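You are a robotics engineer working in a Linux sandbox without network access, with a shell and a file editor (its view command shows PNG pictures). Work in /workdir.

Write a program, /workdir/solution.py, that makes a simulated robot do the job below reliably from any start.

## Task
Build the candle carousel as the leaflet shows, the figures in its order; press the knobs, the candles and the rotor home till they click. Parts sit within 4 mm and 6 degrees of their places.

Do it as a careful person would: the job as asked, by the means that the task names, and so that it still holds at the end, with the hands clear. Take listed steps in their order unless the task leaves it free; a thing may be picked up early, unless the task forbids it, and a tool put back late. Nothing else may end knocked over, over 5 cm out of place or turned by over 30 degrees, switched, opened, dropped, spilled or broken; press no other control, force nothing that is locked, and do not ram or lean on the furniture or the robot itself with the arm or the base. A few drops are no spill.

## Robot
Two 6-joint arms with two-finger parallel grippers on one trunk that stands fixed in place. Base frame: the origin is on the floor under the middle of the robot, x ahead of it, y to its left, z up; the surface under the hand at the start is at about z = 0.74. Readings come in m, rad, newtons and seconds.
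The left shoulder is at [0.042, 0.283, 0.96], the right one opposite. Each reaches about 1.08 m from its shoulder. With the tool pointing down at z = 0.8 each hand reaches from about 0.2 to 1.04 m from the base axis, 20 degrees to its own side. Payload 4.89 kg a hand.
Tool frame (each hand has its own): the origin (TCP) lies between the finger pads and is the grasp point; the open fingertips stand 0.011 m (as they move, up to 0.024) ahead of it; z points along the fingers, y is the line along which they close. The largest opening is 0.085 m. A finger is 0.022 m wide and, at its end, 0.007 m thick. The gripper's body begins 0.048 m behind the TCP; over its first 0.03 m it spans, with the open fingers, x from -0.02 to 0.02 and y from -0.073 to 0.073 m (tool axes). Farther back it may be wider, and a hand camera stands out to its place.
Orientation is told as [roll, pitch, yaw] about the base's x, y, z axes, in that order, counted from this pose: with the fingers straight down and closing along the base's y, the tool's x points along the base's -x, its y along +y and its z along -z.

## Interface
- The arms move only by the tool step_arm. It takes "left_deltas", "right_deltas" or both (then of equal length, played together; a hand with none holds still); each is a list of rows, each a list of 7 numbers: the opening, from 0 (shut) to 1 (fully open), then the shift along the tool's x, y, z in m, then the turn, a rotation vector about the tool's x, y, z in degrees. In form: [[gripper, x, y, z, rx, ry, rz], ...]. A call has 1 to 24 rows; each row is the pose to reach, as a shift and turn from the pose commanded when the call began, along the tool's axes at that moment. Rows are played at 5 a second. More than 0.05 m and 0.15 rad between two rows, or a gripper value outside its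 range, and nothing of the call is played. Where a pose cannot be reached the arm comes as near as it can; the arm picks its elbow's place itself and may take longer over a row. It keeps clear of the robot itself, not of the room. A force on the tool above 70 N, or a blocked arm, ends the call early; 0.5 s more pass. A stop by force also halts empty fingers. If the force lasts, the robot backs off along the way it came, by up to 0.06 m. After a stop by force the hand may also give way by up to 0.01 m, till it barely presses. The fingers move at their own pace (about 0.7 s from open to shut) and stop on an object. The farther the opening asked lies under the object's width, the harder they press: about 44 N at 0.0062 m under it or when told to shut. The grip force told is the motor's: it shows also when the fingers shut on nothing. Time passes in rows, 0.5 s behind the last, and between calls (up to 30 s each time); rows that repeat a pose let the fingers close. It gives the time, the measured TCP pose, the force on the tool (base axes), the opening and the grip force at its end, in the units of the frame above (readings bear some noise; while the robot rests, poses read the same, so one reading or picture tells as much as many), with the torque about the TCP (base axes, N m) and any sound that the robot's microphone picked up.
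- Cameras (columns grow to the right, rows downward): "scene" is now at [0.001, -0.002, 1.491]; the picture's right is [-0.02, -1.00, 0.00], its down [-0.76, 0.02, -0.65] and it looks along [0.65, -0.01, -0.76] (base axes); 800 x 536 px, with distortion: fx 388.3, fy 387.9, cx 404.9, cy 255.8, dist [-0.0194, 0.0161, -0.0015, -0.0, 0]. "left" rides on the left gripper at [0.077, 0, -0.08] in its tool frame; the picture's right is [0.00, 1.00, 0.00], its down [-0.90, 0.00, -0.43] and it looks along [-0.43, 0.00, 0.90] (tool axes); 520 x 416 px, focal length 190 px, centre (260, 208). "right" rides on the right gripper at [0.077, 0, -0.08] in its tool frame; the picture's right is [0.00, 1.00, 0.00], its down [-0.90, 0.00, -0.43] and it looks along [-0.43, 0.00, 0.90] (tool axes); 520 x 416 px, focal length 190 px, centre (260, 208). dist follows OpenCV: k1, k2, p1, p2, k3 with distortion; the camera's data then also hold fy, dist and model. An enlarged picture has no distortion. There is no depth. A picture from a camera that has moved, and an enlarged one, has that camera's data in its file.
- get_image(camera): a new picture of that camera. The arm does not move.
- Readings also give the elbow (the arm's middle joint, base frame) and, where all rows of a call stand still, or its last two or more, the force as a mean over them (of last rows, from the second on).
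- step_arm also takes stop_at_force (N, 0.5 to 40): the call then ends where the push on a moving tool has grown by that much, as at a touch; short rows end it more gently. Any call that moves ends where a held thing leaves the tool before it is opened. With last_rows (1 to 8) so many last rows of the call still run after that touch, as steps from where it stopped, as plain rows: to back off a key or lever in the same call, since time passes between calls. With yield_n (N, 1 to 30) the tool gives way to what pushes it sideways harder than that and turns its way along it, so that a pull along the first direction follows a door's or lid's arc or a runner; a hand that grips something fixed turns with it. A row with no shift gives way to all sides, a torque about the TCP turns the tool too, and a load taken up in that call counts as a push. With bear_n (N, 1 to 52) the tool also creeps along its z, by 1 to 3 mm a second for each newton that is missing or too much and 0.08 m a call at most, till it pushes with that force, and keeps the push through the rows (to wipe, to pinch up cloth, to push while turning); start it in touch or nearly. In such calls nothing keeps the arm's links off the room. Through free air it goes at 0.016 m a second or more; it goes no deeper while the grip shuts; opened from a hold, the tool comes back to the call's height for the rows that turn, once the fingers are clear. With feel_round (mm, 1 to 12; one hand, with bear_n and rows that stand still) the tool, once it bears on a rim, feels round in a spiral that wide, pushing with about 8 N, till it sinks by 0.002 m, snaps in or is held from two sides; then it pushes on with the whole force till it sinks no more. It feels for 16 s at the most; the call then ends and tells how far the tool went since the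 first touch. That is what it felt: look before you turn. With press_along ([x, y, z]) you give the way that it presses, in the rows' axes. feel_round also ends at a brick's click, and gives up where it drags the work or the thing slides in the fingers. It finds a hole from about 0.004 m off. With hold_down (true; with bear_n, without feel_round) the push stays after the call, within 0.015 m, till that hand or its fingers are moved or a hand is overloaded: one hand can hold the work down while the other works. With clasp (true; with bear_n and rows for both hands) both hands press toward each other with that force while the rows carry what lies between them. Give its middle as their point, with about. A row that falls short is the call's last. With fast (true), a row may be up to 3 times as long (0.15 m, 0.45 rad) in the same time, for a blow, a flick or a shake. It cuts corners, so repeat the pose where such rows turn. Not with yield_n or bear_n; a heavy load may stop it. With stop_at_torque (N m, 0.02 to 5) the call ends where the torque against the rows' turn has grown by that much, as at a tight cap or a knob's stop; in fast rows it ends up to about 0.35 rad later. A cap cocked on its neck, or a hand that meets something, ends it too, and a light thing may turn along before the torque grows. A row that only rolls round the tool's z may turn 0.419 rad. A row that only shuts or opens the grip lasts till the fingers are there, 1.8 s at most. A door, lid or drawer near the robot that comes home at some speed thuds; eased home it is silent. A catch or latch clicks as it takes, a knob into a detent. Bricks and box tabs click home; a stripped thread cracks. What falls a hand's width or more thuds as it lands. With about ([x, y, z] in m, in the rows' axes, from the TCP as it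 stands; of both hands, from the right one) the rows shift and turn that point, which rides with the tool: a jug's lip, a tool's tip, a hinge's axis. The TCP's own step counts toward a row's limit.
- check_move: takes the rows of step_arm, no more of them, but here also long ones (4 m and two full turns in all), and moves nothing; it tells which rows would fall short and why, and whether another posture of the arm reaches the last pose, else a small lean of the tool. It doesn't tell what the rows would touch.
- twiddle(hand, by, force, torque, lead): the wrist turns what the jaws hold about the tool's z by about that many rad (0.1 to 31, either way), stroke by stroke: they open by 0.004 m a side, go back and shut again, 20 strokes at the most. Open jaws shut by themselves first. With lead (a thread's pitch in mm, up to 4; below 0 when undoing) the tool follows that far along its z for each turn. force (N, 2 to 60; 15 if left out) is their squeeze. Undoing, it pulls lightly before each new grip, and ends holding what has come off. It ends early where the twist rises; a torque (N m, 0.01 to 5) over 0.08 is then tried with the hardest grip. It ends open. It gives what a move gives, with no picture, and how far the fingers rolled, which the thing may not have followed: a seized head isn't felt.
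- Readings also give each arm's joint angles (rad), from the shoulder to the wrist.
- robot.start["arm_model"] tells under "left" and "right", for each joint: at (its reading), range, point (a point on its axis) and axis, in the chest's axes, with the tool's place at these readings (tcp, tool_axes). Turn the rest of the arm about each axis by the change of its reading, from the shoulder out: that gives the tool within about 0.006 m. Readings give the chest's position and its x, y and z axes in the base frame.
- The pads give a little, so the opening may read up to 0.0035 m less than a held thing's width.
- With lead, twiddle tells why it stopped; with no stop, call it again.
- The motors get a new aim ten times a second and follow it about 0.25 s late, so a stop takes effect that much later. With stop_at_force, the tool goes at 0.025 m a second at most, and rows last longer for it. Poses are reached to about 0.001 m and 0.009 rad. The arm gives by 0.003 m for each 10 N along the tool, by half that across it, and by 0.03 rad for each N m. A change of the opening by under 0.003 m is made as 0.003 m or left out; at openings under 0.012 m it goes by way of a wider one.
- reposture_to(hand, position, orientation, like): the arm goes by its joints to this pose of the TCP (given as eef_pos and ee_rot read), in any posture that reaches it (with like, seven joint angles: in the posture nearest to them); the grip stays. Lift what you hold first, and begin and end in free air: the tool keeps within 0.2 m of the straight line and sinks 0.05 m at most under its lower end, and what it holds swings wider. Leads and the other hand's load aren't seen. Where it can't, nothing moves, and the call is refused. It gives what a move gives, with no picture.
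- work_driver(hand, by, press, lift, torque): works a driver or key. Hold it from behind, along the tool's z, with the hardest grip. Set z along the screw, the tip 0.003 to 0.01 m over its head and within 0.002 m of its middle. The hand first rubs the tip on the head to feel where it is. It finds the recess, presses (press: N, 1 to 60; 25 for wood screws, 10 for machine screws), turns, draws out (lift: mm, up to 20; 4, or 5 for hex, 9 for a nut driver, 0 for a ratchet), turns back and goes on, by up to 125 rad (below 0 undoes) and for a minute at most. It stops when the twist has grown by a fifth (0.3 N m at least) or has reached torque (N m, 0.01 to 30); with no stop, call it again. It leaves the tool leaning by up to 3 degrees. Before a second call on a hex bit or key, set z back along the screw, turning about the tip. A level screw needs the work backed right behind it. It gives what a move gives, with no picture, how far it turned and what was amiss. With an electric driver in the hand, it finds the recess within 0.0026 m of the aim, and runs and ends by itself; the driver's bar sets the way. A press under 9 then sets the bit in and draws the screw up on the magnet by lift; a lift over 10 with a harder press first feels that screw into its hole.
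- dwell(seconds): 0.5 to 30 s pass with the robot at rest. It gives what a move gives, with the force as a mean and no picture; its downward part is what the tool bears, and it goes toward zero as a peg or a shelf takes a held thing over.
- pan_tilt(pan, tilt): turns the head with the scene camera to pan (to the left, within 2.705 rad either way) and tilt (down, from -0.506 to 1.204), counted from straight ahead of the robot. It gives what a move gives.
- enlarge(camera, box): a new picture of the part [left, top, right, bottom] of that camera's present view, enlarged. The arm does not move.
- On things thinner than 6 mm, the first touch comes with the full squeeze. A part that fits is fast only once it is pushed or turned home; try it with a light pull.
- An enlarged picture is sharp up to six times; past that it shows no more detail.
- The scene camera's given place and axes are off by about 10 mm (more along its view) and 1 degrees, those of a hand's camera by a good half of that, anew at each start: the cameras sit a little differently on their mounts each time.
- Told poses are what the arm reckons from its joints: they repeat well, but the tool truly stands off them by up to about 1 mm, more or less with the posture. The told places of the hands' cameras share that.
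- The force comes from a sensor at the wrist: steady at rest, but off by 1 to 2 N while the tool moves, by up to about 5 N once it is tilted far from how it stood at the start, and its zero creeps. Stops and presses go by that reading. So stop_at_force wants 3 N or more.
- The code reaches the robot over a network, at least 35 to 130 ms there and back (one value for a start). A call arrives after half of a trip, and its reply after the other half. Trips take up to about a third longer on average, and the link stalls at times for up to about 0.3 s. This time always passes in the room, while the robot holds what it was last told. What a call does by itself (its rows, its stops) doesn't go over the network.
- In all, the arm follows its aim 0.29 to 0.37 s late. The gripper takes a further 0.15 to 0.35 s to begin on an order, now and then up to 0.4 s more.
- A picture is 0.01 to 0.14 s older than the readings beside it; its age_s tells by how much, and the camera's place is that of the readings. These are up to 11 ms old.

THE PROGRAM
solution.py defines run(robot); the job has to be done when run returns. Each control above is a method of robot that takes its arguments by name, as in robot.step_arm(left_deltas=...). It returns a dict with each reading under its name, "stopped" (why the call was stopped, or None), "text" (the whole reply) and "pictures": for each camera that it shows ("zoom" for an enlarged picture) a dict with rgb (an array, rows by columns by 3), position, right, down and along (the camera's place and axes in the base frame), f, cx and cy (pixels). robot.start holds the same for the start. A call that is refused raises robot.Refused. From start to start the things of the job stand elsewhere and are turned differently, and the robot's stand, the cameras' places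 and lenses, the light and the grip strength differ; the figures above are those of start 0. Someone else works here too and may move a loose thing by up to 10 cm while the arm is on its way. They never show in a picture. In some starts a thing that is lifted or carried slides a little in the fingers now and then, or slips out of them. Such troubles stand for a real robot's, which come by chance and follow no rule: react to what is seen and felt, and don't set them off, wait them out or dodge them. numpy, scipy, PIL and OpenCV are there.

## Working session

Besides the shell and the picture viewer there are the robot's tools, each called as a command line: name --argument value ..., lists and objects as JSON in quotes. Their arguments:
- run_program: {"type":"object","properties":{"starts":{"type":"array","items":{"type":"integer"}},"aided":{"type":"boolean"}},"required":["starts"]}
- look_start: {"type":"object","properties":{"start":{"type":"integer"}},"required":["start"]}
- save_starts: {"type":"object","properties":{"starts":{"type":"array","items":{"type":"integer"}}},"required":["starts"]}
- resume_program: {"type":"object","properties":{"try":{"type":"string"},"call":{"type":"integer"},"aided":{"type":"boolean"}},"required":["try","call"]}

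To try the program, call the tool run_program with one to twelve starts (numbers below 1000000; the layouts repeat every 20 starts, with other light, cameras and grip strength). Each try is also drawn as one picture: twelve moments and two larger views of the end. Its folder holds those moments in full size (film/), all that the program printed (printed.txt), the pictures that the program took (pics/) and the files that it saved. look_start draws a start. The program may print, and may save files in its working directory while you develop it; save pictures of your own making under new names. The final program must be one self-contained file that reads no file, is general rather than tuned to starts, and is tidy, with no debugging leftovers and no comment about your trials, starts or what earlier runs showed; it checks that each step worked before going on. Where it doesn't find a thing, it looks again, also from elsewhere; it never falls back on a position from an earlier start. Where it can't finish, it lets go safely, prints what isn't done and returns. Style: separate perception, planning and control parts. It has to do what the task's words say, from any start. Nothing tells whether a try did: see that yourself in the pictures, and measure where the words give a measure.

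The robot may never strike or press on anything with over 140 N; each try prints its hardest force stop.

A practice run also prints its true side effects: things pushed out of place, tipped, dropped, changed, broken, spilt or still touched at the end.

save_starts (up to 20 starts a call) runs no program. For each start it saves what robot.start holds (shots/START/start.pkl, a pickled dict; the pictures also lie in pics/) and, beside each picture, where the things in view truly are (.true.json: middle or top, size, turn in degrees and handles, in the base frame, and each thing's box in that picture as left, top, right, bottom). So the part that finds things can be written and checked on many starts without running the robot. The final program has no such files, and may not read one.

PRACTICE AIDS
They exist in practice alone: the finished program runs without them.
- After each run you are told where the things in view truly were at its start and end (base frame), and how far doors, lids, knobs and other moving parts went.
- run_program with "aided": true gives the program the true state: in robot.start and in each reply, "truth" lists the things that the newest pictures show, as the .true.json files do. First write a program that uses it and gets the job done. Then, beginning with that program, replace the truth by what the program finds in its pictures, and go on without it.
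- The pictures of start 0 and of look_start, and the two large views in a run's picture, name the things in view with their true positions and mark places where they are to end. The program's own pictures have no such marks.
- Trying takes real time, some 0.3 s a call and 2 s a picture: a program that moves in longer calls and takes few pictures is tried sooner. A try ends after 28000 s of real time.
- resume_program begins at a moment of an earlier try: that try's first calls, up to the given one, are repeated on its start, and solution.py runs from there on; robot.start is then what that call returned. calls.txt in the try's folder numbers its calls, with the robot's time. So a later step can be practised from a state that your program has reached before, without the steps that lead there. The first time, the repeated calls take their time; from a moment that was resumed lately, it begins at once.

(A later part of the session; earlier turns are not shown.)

View /workdir/tmp/a.png

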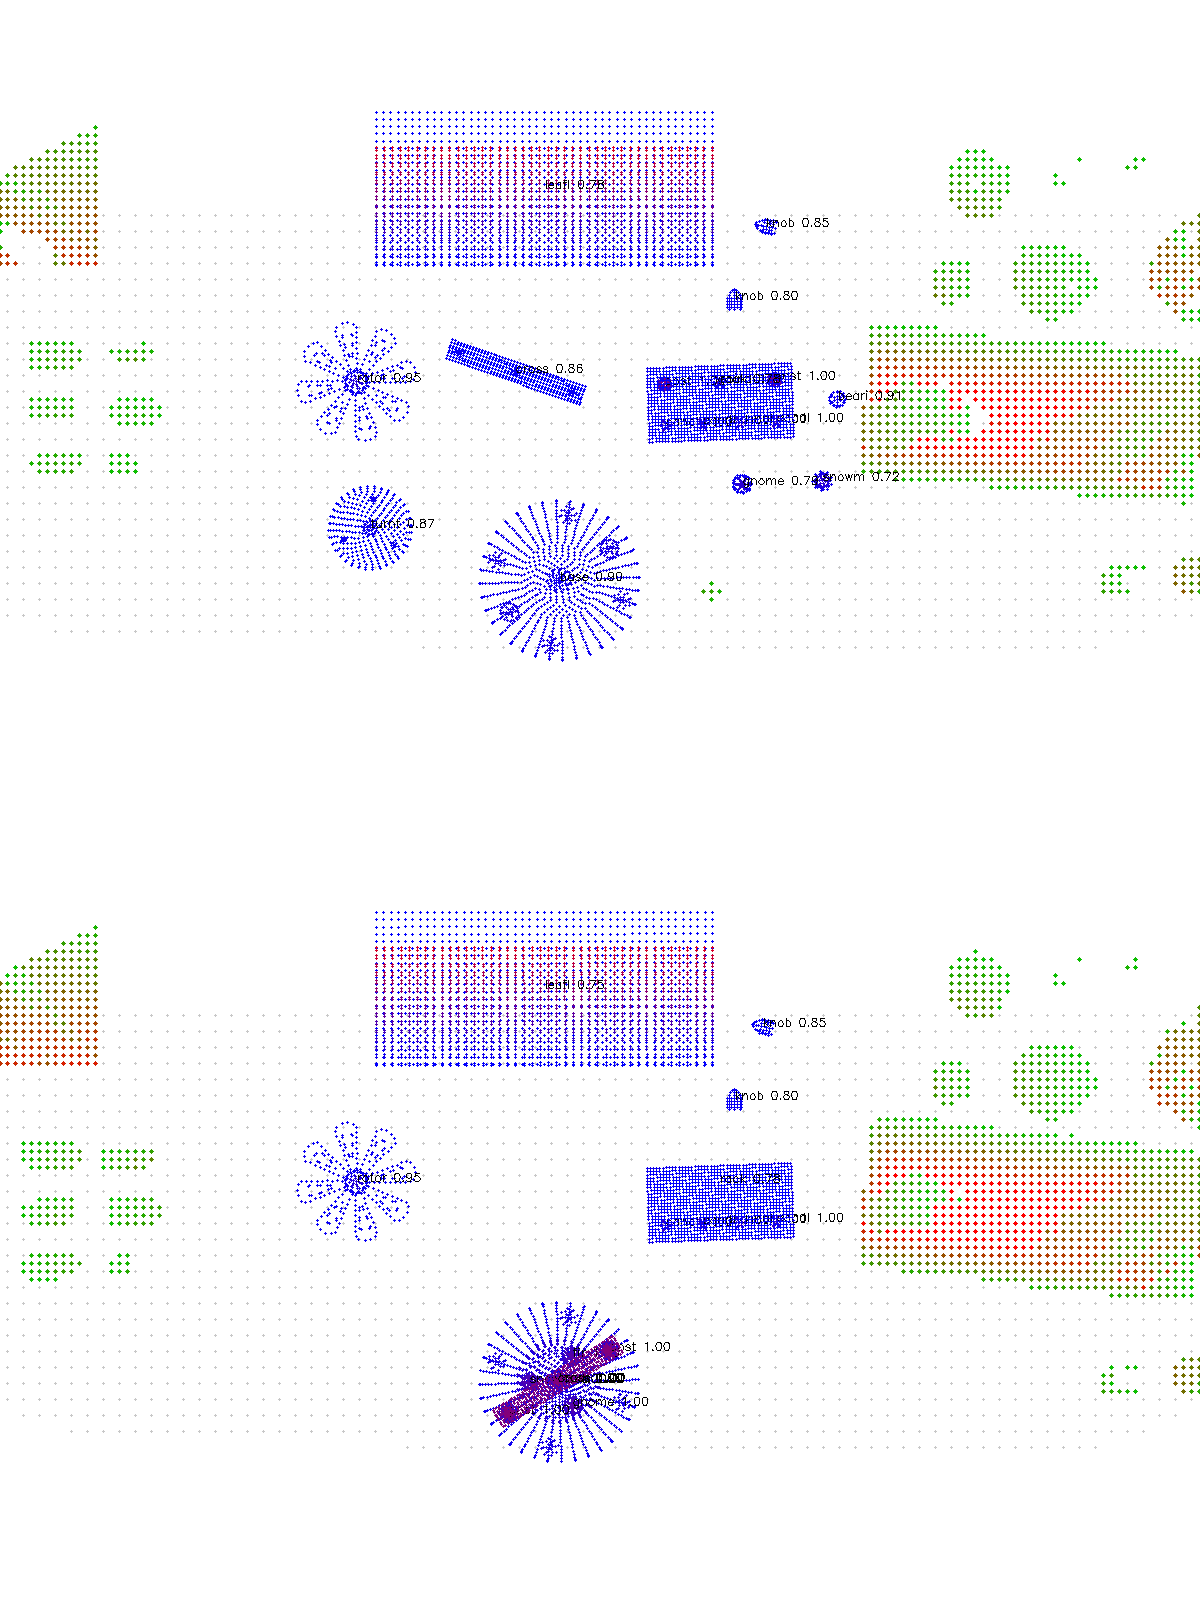

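```bash
cd /workdir; wc -l src/*.py; ls runs | tail -12
```

```text
   133 src/arm.py
   120 src/fallen.py
    99 src/geometry.py
    99 src/job.py
    59 src/kinematics.py
    31 src/leaflet.py
   166 src/parts.py
   524 src/planner.py
   355 src/scene.py
   230 src/search.py
   174 src/shapes.py
   403 src/skills.py
   308 src/vision.py
  2701 total
030_start36
030_start37
030_start38
030_start39
031_start34
031_start37
031_start40
031_start41
031_start50
031_start51
031_start52
031_start53
```

```bash
cd /workdir; cat src/job.py
```

```text
from skills import *
# ======================================================================================
# The job: the leaflet step by step, with a fresh look at everything whenever a step fails.
# ======================================================================================

TRIES_PER_STEP = 10


class Job(Builder):
    @property
    def working_arm(self):
        return max(self.arms, key=lambda arm: (bool(arm.load), not arm.parked))

    @property
    def open_steps(self):
        return self.scene.open_steps if self.ready else LEAFLET

    def draw_back(self, arm):
        """Takes the hand, with its load, slowly up and out of the work; from the rim of its reach, inward as well."""
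        tops = self.room(arm).tops(arm.aim)
        if not tops:
            arm.feel(at_height(arm.aim, max(SURVEY_HEIGHT - 0.05, arm.aim[2, 3])), 5 * MM, 15)
            middle = make_pose((0.55, 0.25 * arm.kinematics.side, SURVEY_HEIGHT), tool_axes(hand_angles(arm.aim)[0]))
            arm.feel(between(arm.aim, middle, 0.4), 5 * MM, 15)
        elif tops[0][2, 3] > arm.aim[2, 3]:
            arm.feel(tops[0], 5 * MM, 15)

    def inspect(self, arm):
        """Looks at the build from all round and strikes the steps whose parts are not home; gives the views."""
        scene = self.scene
        for _ in range(2):
            views = self.look_around(arm, scene.build_cloud, INSPECTION_LOOKS)
            if scene.measure_base(views):
                scene.review_build(views)
                self.just_inspected = True
                return views
            scene.find_base(self.look_about(arm, scene.base.middle, 0.22))
        raise Trouble("the base was not found")

    def recover(self, trouble):
        """Takes a fresh look at the build and, unless a part is in hand, at the table."""
        arm, scene = self.working_arm, self.scene
        if isinstance(trouble, Slip):
            scene.lose(trouble.part)
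            scene.lose(Thing(trouble.part.kind, arm.taken_from))
            arm.set_fingers(arm.load_width + RELEASE_PLAY)
        elif arm.target is not None:
            arm.failed_at.append(arm.target)
        arm.target, arm.misses = None, arm.misses + 1
        self.draw_back(arm)
        views = self.look_about(arm, trouble.part.middle, 0.15) if trouble.part else []
        views += self.inspect(arm)
        if not arm.load and (scene.wanted or trouble.part):
            for part in scene.take_stock(views + self.survey()):
                scene.confirm(part, self.look_closely(part))
            scene.close_search()

    def look_closely(self, part):
        """Views of a part from all round, by the arm on its side."""
        arm = max(self.arms, key=lambda arm: arm.kinematics.side * part.middle[1])
        return self.look_around(arm, part.cloud, CLOSE_LOOKS)

    def work(self):
        """Builds till an inspection finds all parts home, or till a step has failed too often."""
        failures, trouble = Counter(), None
        while max(failures.values(), default=0) < TRIES_PER_STEP:
            try:
                if not self.ready:
                    self.get_ready()
                elif trouble:
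                    self.recover(trouble)
                while self.open_steps:
                    self.build(self.open_steps[0])
                self.inspect(self.working_arm)
                if not self.open_steps:
                    return
                raise Trouble("not all parts are home")
            except Trouble as newest:
                print(f"Trouble: {newest}.")
                failures[next(iter(self.open_steps), None)] += 1
                trouble = newest

    def finish(self):
        """Sets down what is still in hand, takes both hands clear, and tells what is left to do."""
        for arm in self.arms * 3:
            try:
                if arm.load:
                    self.put_away(arm)
                self.park(arm)
            except Trouble as trouble:
                print(f"Trouble: {trouble}.")
        left = ", ".join(step.kind.name for step in self.open_steps)
        print(f"Not done: {left}." if left else "The carousel is built.")


def run(robot):
    job = Job(robot)
    job.work()
    job.finish()
```

```bash
cd /workdir; cat src/scene.py
```

```text
from fallen import *
# ======================================================================================
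# Perception, part 4: keeping track of the build, the loose parts and what a hand holds.
# ======================================================================================

SEEN, MISSING = 0.5, 0.35
ROLLING_REACH = 0.25


def drift(kind, first, second):
    """How far a thing's ends (and its rim, unless it is round) lie apart in two poses."""
    ends = np.array([0 * UP, kind.height * UP] + [(kind.radius, 0, 0)] * bool(kind.symmetry))
    return np.linalg.norm(transform(first, ends) - transform(second, ends), axis=1).max()


def is_in_view(thing, views, others):
    return sum(len(view.outline(thing.kind, thing.pose, others)[0]) for view in views) >= 25


def measure_resting(part, views, others, floor):
    """Measures a loose part from close by; a tall one may lean, and one that has fallen may be propped up."""
    pose, kind = part.pose, part.kind
    flat = upright(np.r_[part.middle[:2], floor], heading(pose[:3, 2])) @ lying_pose(kind)
    if lies(pose) and drift(kind, flat, pose) < 6 * MM:
        starts = [nudged(flat, turns(flat, part.middle, UP * yaw)[0]) for yaw in np.arange(8 if kind is KNOB else 1) * np.pi / 4]
        leans = [unit(np.cross(pose[:3, 2], UP)) * 0.4 * MM / kind.height]
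    elif lean_of(pose) > 3 * DEG:
        starts, leans = [pose], np.eye(3)[:2] * 2 * DEG
    else:
        starts, leans = [pose], np.eye(3)[:2] * (0.5 if kind in (SPINDLE, POST, CANDLE) else 0.05) * DEG
    part = max((sharpen(Thing(kind, start), views, 6 * MM, others) for start in starts), key=lambda seen: seen.quality)
    return fit(part, views, np.vstack([table_freedom(part, MM), turns(part.pose, part.middle, *leans)]), others=others)


def measure_seated(part, views, others, proud, sway):
    """Measures a built part, which may be turned and, if `proud`, not be down; a tall one's top may be `sway` off."""
    kind, pose, foot = part.kind, part.pose, part.pose[:3, 3]
    x, y, z = pose[:3, :3].T
    if kind in (SPINDLE, POST):
        swing = 2 * MM / kind.height
        sweeps = [(row, round(sway / (2 * MM))) for row in turns(pose, foot, x * swing, y * swing)]
        pose = best_aligned(kind, pose_grid(pose, *sweeps), views, 2 * MM, others, pull=3)[1]
    elif kind is TURNTABLE and not proud:
        sweeps = zip(np.vstack([shifts(x * MM, y * MM), turns(pose, foot, x * 1.3 * DEG, y * 1.3 * DEG)]), (1, 1, 6, 6))
        pose = best_aligned(kind, pose_grid(pose, *sweeps), views, MM, others, pull=3)[1]
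    else:
        sweeps = zip(shifts(x * MM, y * MM, z * MM), (2, 2, 8 * proud))
        pose = best_aligned(kind, pose_grid(shifted(pose, z * 5 * MM * proud), *sweeps), views, MM, others, pull=3)[1]
    lean = {TURNTABLE: 2.0, BEARING: 0.1}.get(kind, 1.0) * DEG
    freedom = np.vstack([shifts(x * 0.5 * MM, y * 0.5 * MM, z * (0.5 if proud else 0.05) * MM),
                         turns(pose, pose[:3, 3], x * lean, y * lean, z * (3 if kind.symmetry else 0.01) * DEG)])
    return fit(Thing(kind, pose), views, freedom, slack=2.5 * MM, others=others)


def measure_tipped(turntable, place, views, others):
    """Measures the turntable, which tips and turns at the lightest touch, most exactly at the peg at this place."""
    pose = turntable.pose
    pivot, outward = transform(pose, -UP * 12 * MM), unit(pose[:3, :3] @ (place * (1, 1, 0)))
    onward = np.cross(pose[:3, 2], outward)
    ways = np.vstack([turns(pose, pivot, onward * 0.7 * DEG, outward * 0.8 * DEG), shifts(outward * MM, onward * MM)])
    start = best_aligned(TURNTABLE, pose_grid(pose, *zip(ways, (10, 4, 2, 1))), views, 0.7 * MM, others, pull=10)[1]
    freedom = np.vstack([ways * [[5], [4], [1], [1]], shifts(UP * 0.3 * MM), turns(pose, pivot, pose[:3, 2] * 2 * DEG)])
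    seen = fit(turntable, views, freedom, start, MM, others)
    peg = seen.pose @ upright(place)
    start = best_aligned(PEG, pose_grid(peg, (shifts(onward * 0.5 * MM)[0], 10)), views, 0.5 * MM, others, pull=10)[1]
    found = fit(Thing(PEG, peg), views, shifts(onward * 3 * MM, outward * 0.3 * MM, UP * 0.2 * MM), start, MM, others)
    if found.quality > SEEN:
        yaw = (found.pose - peg)[:3, 3] @ onward / np.hypot(*place[:2])
        seen.pose = seen.pose @ upright((0, 0, 0), yaw)
        seen.pose[:3, 3] += found.pose[:3, 3] - transform(seen.pose, place)
    return seen


def settled_in_hand(part, grasp_point):
    """A part's pose in the tool's frame once the pads have turned it flush and centred it."""
    closing = part.pose[1, :3]
    if part.kind is CROSSBAR:
        flush = np.array([0, np.sign(closing[1]), 0])
    else:
        flush = unit(closing * ((0, 0, 1) if abs(closing[2]) > 0.7 else (1, 1, 0)))
    axes = part.pose[:3, :3] @ turn(np.cross(flush, closing))
    return make_pose(transform(part.pose, grasp_point) * (1, 0, 1) - axes @ grasp_point, axes)


def measure_gripped(load, view):
    """Measures a part (given in the tool's frame) that the pads have shut on, but not yet lifted."""
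    part = Thing(load.kind, view.tool @ load.pose)
    x, y, z, pivot = view.tool[:3].T
    spin = 4 * DEG if part.kind.wheel else 0.2 * DEG
    freedom = np.vstack([shifts(np.cross(y, UP) * 0.5 * MM, y * 0.3 * MM, z * 0.3 * MM, UP * 0.2 * MM),
                         turns(part.pose, pivot, y * 0.2 * DEG, np.cross(y, UP) * 0.2 * DEG),
                         turns(part.pose, part.middle, UP * spin)])
    seen = fit(part, [view], freedom, slack=2 * MM)
    return Thing(load.kind, inverse(view.tool) @ seen.pose, seen.quality)


def measure_held(load, view):
    """Measures a carried part (given in the tool's frame), which may have slid and swung between the pads."""
    part, (x, y, z, pivot) = Thing(load.kind, view.tool @ load.pose), view.tool[:3].T
    pivot = pivot + 12 * MM * z

    def refined(start, play):
        freedom = np.vstack([shifts(x * play, y * 0.1 * MM, z * play),
                             turns(start, pivot, x * 0.2 * DEG, y * play / 0.03, z * 0.2 * DEG)])
        return fit(part, [view], freedom, start)

    swing = np.clip(1.2 * MM / np.linalg.norm(part.cloud - pivot, axis=1).max(), 0.5 * DEG, 3 * DEG)
    sweeps = zip(np.vstack([shifts(x * MM, z * MM), turns(part.pose, pivot, y * swing)]), (8, 12, 8))
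    still = refined(part.pose, 0.25 * MM)
    slid = refined(best_aligned(part.kind, pose_grid(part.pose, *sweeps), [view], 1.2 * MM, pull=5)[1], 2 * MM)
    seen = slid if slid.quality > still.quality + 0.15 else still
    if load.kind is CROSSBAR:
        seen = fit(seen, [view], turns(seen.pose, pivot, y * 2 * DEG))
    return Thing(load.kind, inverse(view.tool) @ seen.pose, seen.quality)


class Scene:
    """What is known of the table: the base, the parts built onto it (by step), the loose parts and the rest.

    checked: the built steps whose parts have been seen to be home; lost: parts where they were last known to be;
    headroom: how tall those may stand, till they have been looked for.
    """

    def __init__(self, base):
        self.base, self.floor = base, base.pose[2, 3]
        self.built, self.pressed, self.checked, self.loose = {}, {}, set(), []
        self.lost, self.headroom, self.reach = [], 0.0, ROLLING_REACH
        self.rack, self.stands = None, []
        self.clutter = self.places = np.zeros((0, 3))

    @property
    def open_steps(self):
        return [step for step in LEAFLET if step not in self.built or step.clicks and step not in self.pressed]

    @property
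    def racked(self):
        return [part for part in self.loose if self.rack and not lies(part.pose)
                and RACK.hull.distance(transform(inverse(self.rack.pose), part.pose[:3, 3])) < 0]

    @property
    def things(self):
        return [self.base, *self.built.values(), *self.loose, *self.stands, *([self.rack] if self.rack else [])]

    @property
    def build_cloud(self):
        return np.vstack([thing.cloud for thing in (self.base, *self.built.values())])

    @property
    def wanted(self):
        """The kinds of the parts that are still to be built in, but whose place is not known."""
        known = Counter(part.kind for part in self.loose)
        return list((Counter(step.kind for step in LEAFLET if step not in self.built) - known).elements())

    def near(self, point, reach, *besides):
        return [thing for thing in self.things if thing not in besides
                and np.linalg.norm((thing.middle - point)[:2]) < reach + thing.kind.radius]

    def obstacles(self, *besides, sway=True):
        """Points on everything; a free spindle counts with all the room that it may sway in, or else as upright."""
        things = [thing for thing in self.things if thing not in besides]
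        if SPINDLE_STEP in self.built and CROSSBAR_STEP not in self.built:
            things = [thing for thing in things if sway or thing is not self.built[SPINDLE_STEP]]
            things.append(Thing(SWAY if sway else SPINDLE, self.seat(SPINDLE_STEP)))
        if all(step in self.built for step in FIGURE_STEPS):
            things.append(Thing(ROUND, self.built[TURNTABLE_STEP].pose))
        return cKDTree(np.vstack([self.clutter, *(thing.cloud for thing in things)]))

    # ---- the build

    def seat(self, step):
        """Where a step's part belongs, given how its host stands."""
        host = self.built[step.host] if step.host else self.base
        seat = host.pose @ upright(np.array(step.place) * MM)
        return make_pose(seat[:3, 3], self.base.pose[:3, :3]) if step is SPINDLE_STEP else seat

    def move(self, host, pose):
        """Moves the base (host None) or a built part, with all that it carries."""
        thing = self.built[host] if host else self.base
        change = pose @ inverse(thing.pose)
        thing.pose = pose
        for step, part in self.built.items():
            if step.host is host:
                self.move(step, change @ part.pose)

    def undo(self, host):
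        """Strikes a step from the built ones and gives its part; the parts that rest on it count as lost."""
        for step in [step for step in self.built if step.host is host]:
            self.lose(self.undo(step))
        self.pressed.pop(host, None)
        self.checked.discard(host)
        return self.built.pop(host)

    def measure_base(self, views):
        """Measures the base anew; tells whether it was found, or None if the views do not show its place."""
        views = [view for view in views if view.shows(view.project(self.base.cloud)).mean() > 0.5]
        others = self.near(self.base.middle, 0.15, self.base)
        if not is_in_view(self.base, views, others):
            return None
        seen = sharpen(self.base, views, 4 * MM, others)
        if seen.quality > SEEN:
            self.move(None, seen.pose)
        return bool(seen.quality > SEEN)

    def measure_built(self, step, views, proud=False):
        """Measures a built part anew; tells whether it was found, or None if the views leave that open."""
        part, sway = self.built[step], (28 if step is SPINDLE_STEP else 8 if proud else 2) * MM
        others = self.near(self.base.middle, 0.15, part)
        if step in POST_STEPS or step is SPINDLE_STEP and CROSSBAR_STEP in self.built:
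            self.move(step, self.seat(step))
            sway = 2 * MM
        elif step is not SPINDLE_STEP:
            self.sink(step)
        if not is_in_view(part, views, others):
            return None
        if part.kind.wheel:
            self.move(step, self.turned(step, views, others))
        seen = measure_seated(part, views, others, proud, sway)
        if seen.quality > SEEN:
            self.move(step, seen.pose)
            return True
        return None if seen.quality > MISSING and (step in self.checked or likeness(seen, views) > 0.05) else False

    def measure_peg(self, step, views):
        """Measures the turntable for a figure's step; gives how high that peg is tipped, or None if it is not seen."""
        turntable, place = self.built[TURNTABLE_STEP], np.array(step.place) * MM
        seen = measure_tipped(turntable, place, views, self.near(turntable.middle, 0.15, turntable))
        if seen.quality < MISSING:
            return None
        self.move(TURNTABLE_STEP, seen.pose)
        return seen.pose[2, :2] @ place[:2]

    def turned(self, step, views, others):
        """The turntable's or the rotor's pose after it may have turned by itself; figures tell by how much."""
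        part = self.built[step]
        figures = [figure for figure in self.built if figure.host is step]
        if not figures:
            return nearest_turn(Thing(part.kind, aligned(part.kind, part.pose, views, 3 * MM, others, False)), part.pose)
        poses = np.array([part.pose @ upright((0, 0, 0), yaw) for yaw in np.arange(0, 360, 2) * DEG])
        scores = sum(colour_scores(figure.kind, poses @ upright(np.array(figure.place) * MM), views) for figure in figures)
        return poses[ndimage.gaussian_filter1d(scores, 3, mode="wrap").argmax()]

    def is_home(self, step):
        """Whether a built part is down on its seat and stands straight on it; a figure may have ridden on a little."""
        error, play = inverse(self.seat(step)) @ self.built[step].pose, 2 if step in FIGURE_STEPS else 1
        return np.hypot(*error[:2, 3]) < 3 * MM * play and error[2, 3] < 2.5 * MM * play and lean_of(error) < 7 * DEG

    def is_captive(self, step):
        """Whether a part is known to be home, and cannot leave its seat unless the spindle does."""
        return step in self.checked and SPINDLE_STEP in self.built and (step is BEARING_STEP or step in FIGURE_STEPS)

    def find_base(self, views):
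        """Finds the base anew after it has been moved; tells whether it did."""
        base = find_part(BASE, views, self.floor, False, others=self.stands, tries=2)
        if base:
            self.move(None, nearest_turn(base, self.base.pose))
        return bool(base)

    def review_build(self, views):
        """Measures the built parts anew; those that are not home count as loose, or as lost if they are not seen."""
        for step in LEAFLET:
            if step in self.built and not self.is_captive(step):
                found = self.measure_built(step, views, proud=step not in self.checked)
                if found and (step in self.checked or self.is_home(step)):
                    self.settle(step)
                elif found is False:
                    self.lose(self.undo(step))
                elif found and not self.pressed.get(step):
                    self.loose.append(self.undo(step))

    def sink(self, step):
        """Takes a part to be exactly as high as its seat."""
        seat, pose = self.seat(step), self.built[step].pose
        self.move(step, shifted(pose, -seat[:3, 2] * (inverse(seat) @ pose)[2, 3]))

    def settle(self, step):
        """Notes that a part has been seen to be home."""
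        self.sink(step)
        self.checked.add(step)

    # ---- the table

    @staticmethod
    def mask(views, things):
        for view in views:
            view.mask(things)

    def mask_alike(self, views, kind):
        self.mask(views, [thing for thing in self.things if thing.kind.colour == kind.colour])

    def lose(self, part):
        self.lost.append(part)
        self.headroom = max(self.headroom, RACK.height + part.kind.length)

    def take_stock(self, views):
        """Brings everything on the table up to date, from views that cover it; gives the lost parts that it found."""
        grid, on_table = table_top(views, self.floor)
        self.stands = find_stands(views, grid, on_table)
        self.mask(views, [self.base, *self.built.values(), *self.stands])
        self.find_rack(views)
        there = [part for part in self.loose if part.quality and part in self.racked or self.is_still_there(part, views)]
        self.lost, self.loose = self.lost + [part for part in self.loose if part not in there], list(there)
        for kind in sorted(self.wanted, key=lambda kind: -kind.length):
            self.loose += filter(None, [self.search(kind, views)])
        self.mask(views, self.things)
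        self.places = grid[::4, ::4][ndimage.binary_erosion(on_table, iterations=24)[::4, ::4]]
        clutter = find_clutter(views, grid, on_table)
        known = cKDTree(np.vstack([thing.cloud[:, :2] for thing in (self.base, *self.built.values(), *self.loose)]))
        self.clutter, self.headroom = clutter[known.query(clutter[:, :2])[0] > 10 * MM], 0.0
        return [part for part in self.loose if part not in there and self.last_seen(part.kind)]

    def last_seen(self, kind):
        return [part for part in self.lost if part.kind is kind]

    def search(self, kind, views):
        """Looks for a part all over the table, or, if one of its kind was lost, for a fallen one around there."""
        lost, area = self.last_seen(kind), WORK_AREA
        if lost:
            places = np.array([part.middle[:2] for part in lost])
            area = np.clip([places.min(axis=0) - self.reach, places.max(axis=0) + self.reach], *WORK_AREA)
        self.mask(views, self.things)
        resting = find_part(kind, views, self.floor, kind is KNOB, area, self.stands)
        if resting and not lost:
            return resting
        self.mask_alike(views, kind)
        hints = [part.pose for part in lost if all(drift(kind, part.pose, thing.pose) > 10 * MM for thing in self.things)]
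        fallen = find_fallen(kind, views, self.floor, area, self.things, hints)
        return max(filter(None, (resting, fallen)), key=lambda part: merit(part, views), default=None)

    def confirm(self, part, views):
        """Measures a part that has fallen or may have rolled, in close views; it is lost if they do not show it."""
        if views:
            self.loose.remove(part)
            self.mask_alike(views, part.kind)
            self.loose[:0] = filter(None, [best_way_round(part, views, self.things)])
            self.lost += [part] * (part.kind in self.wanted)

    def close_search(self):
        """Forgets where the parts were lost that have been found; the others will be looked for farther off."""
        self.lost = [part for part in self.lost if part.kind in self.wanted]
        self.reach = self.reach + 0.15 if self.lost else ROLLING_REACH

    def is_still_there(self, thing, views):
        return sharpen(thing, views, 3 * MM, self.near(thing.middle, 0.2, thing)).quality > 0.6

    def find_rack(self, views):
        if self.rack and self.is_still_there(self.rack, views):
            return
        rack = find_part(RACK, views, self.floor, False, others=self.stands, tries=2)
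        if rack and self.rack:
            for part in self.racked:
                part.pose = rack.pose @ inverse(self.rack.pose) @ part.pose
        elif rack:
            self.loose += [Thing(kind, rack.pose @ upright(np.r_[place, RACK_FLOOR] * MM))
                           for kind in (SPINDLE, POST, CANDLE) for place in RACK_PLACES[kind.name]]
        self.rack = rack or self.rack
```

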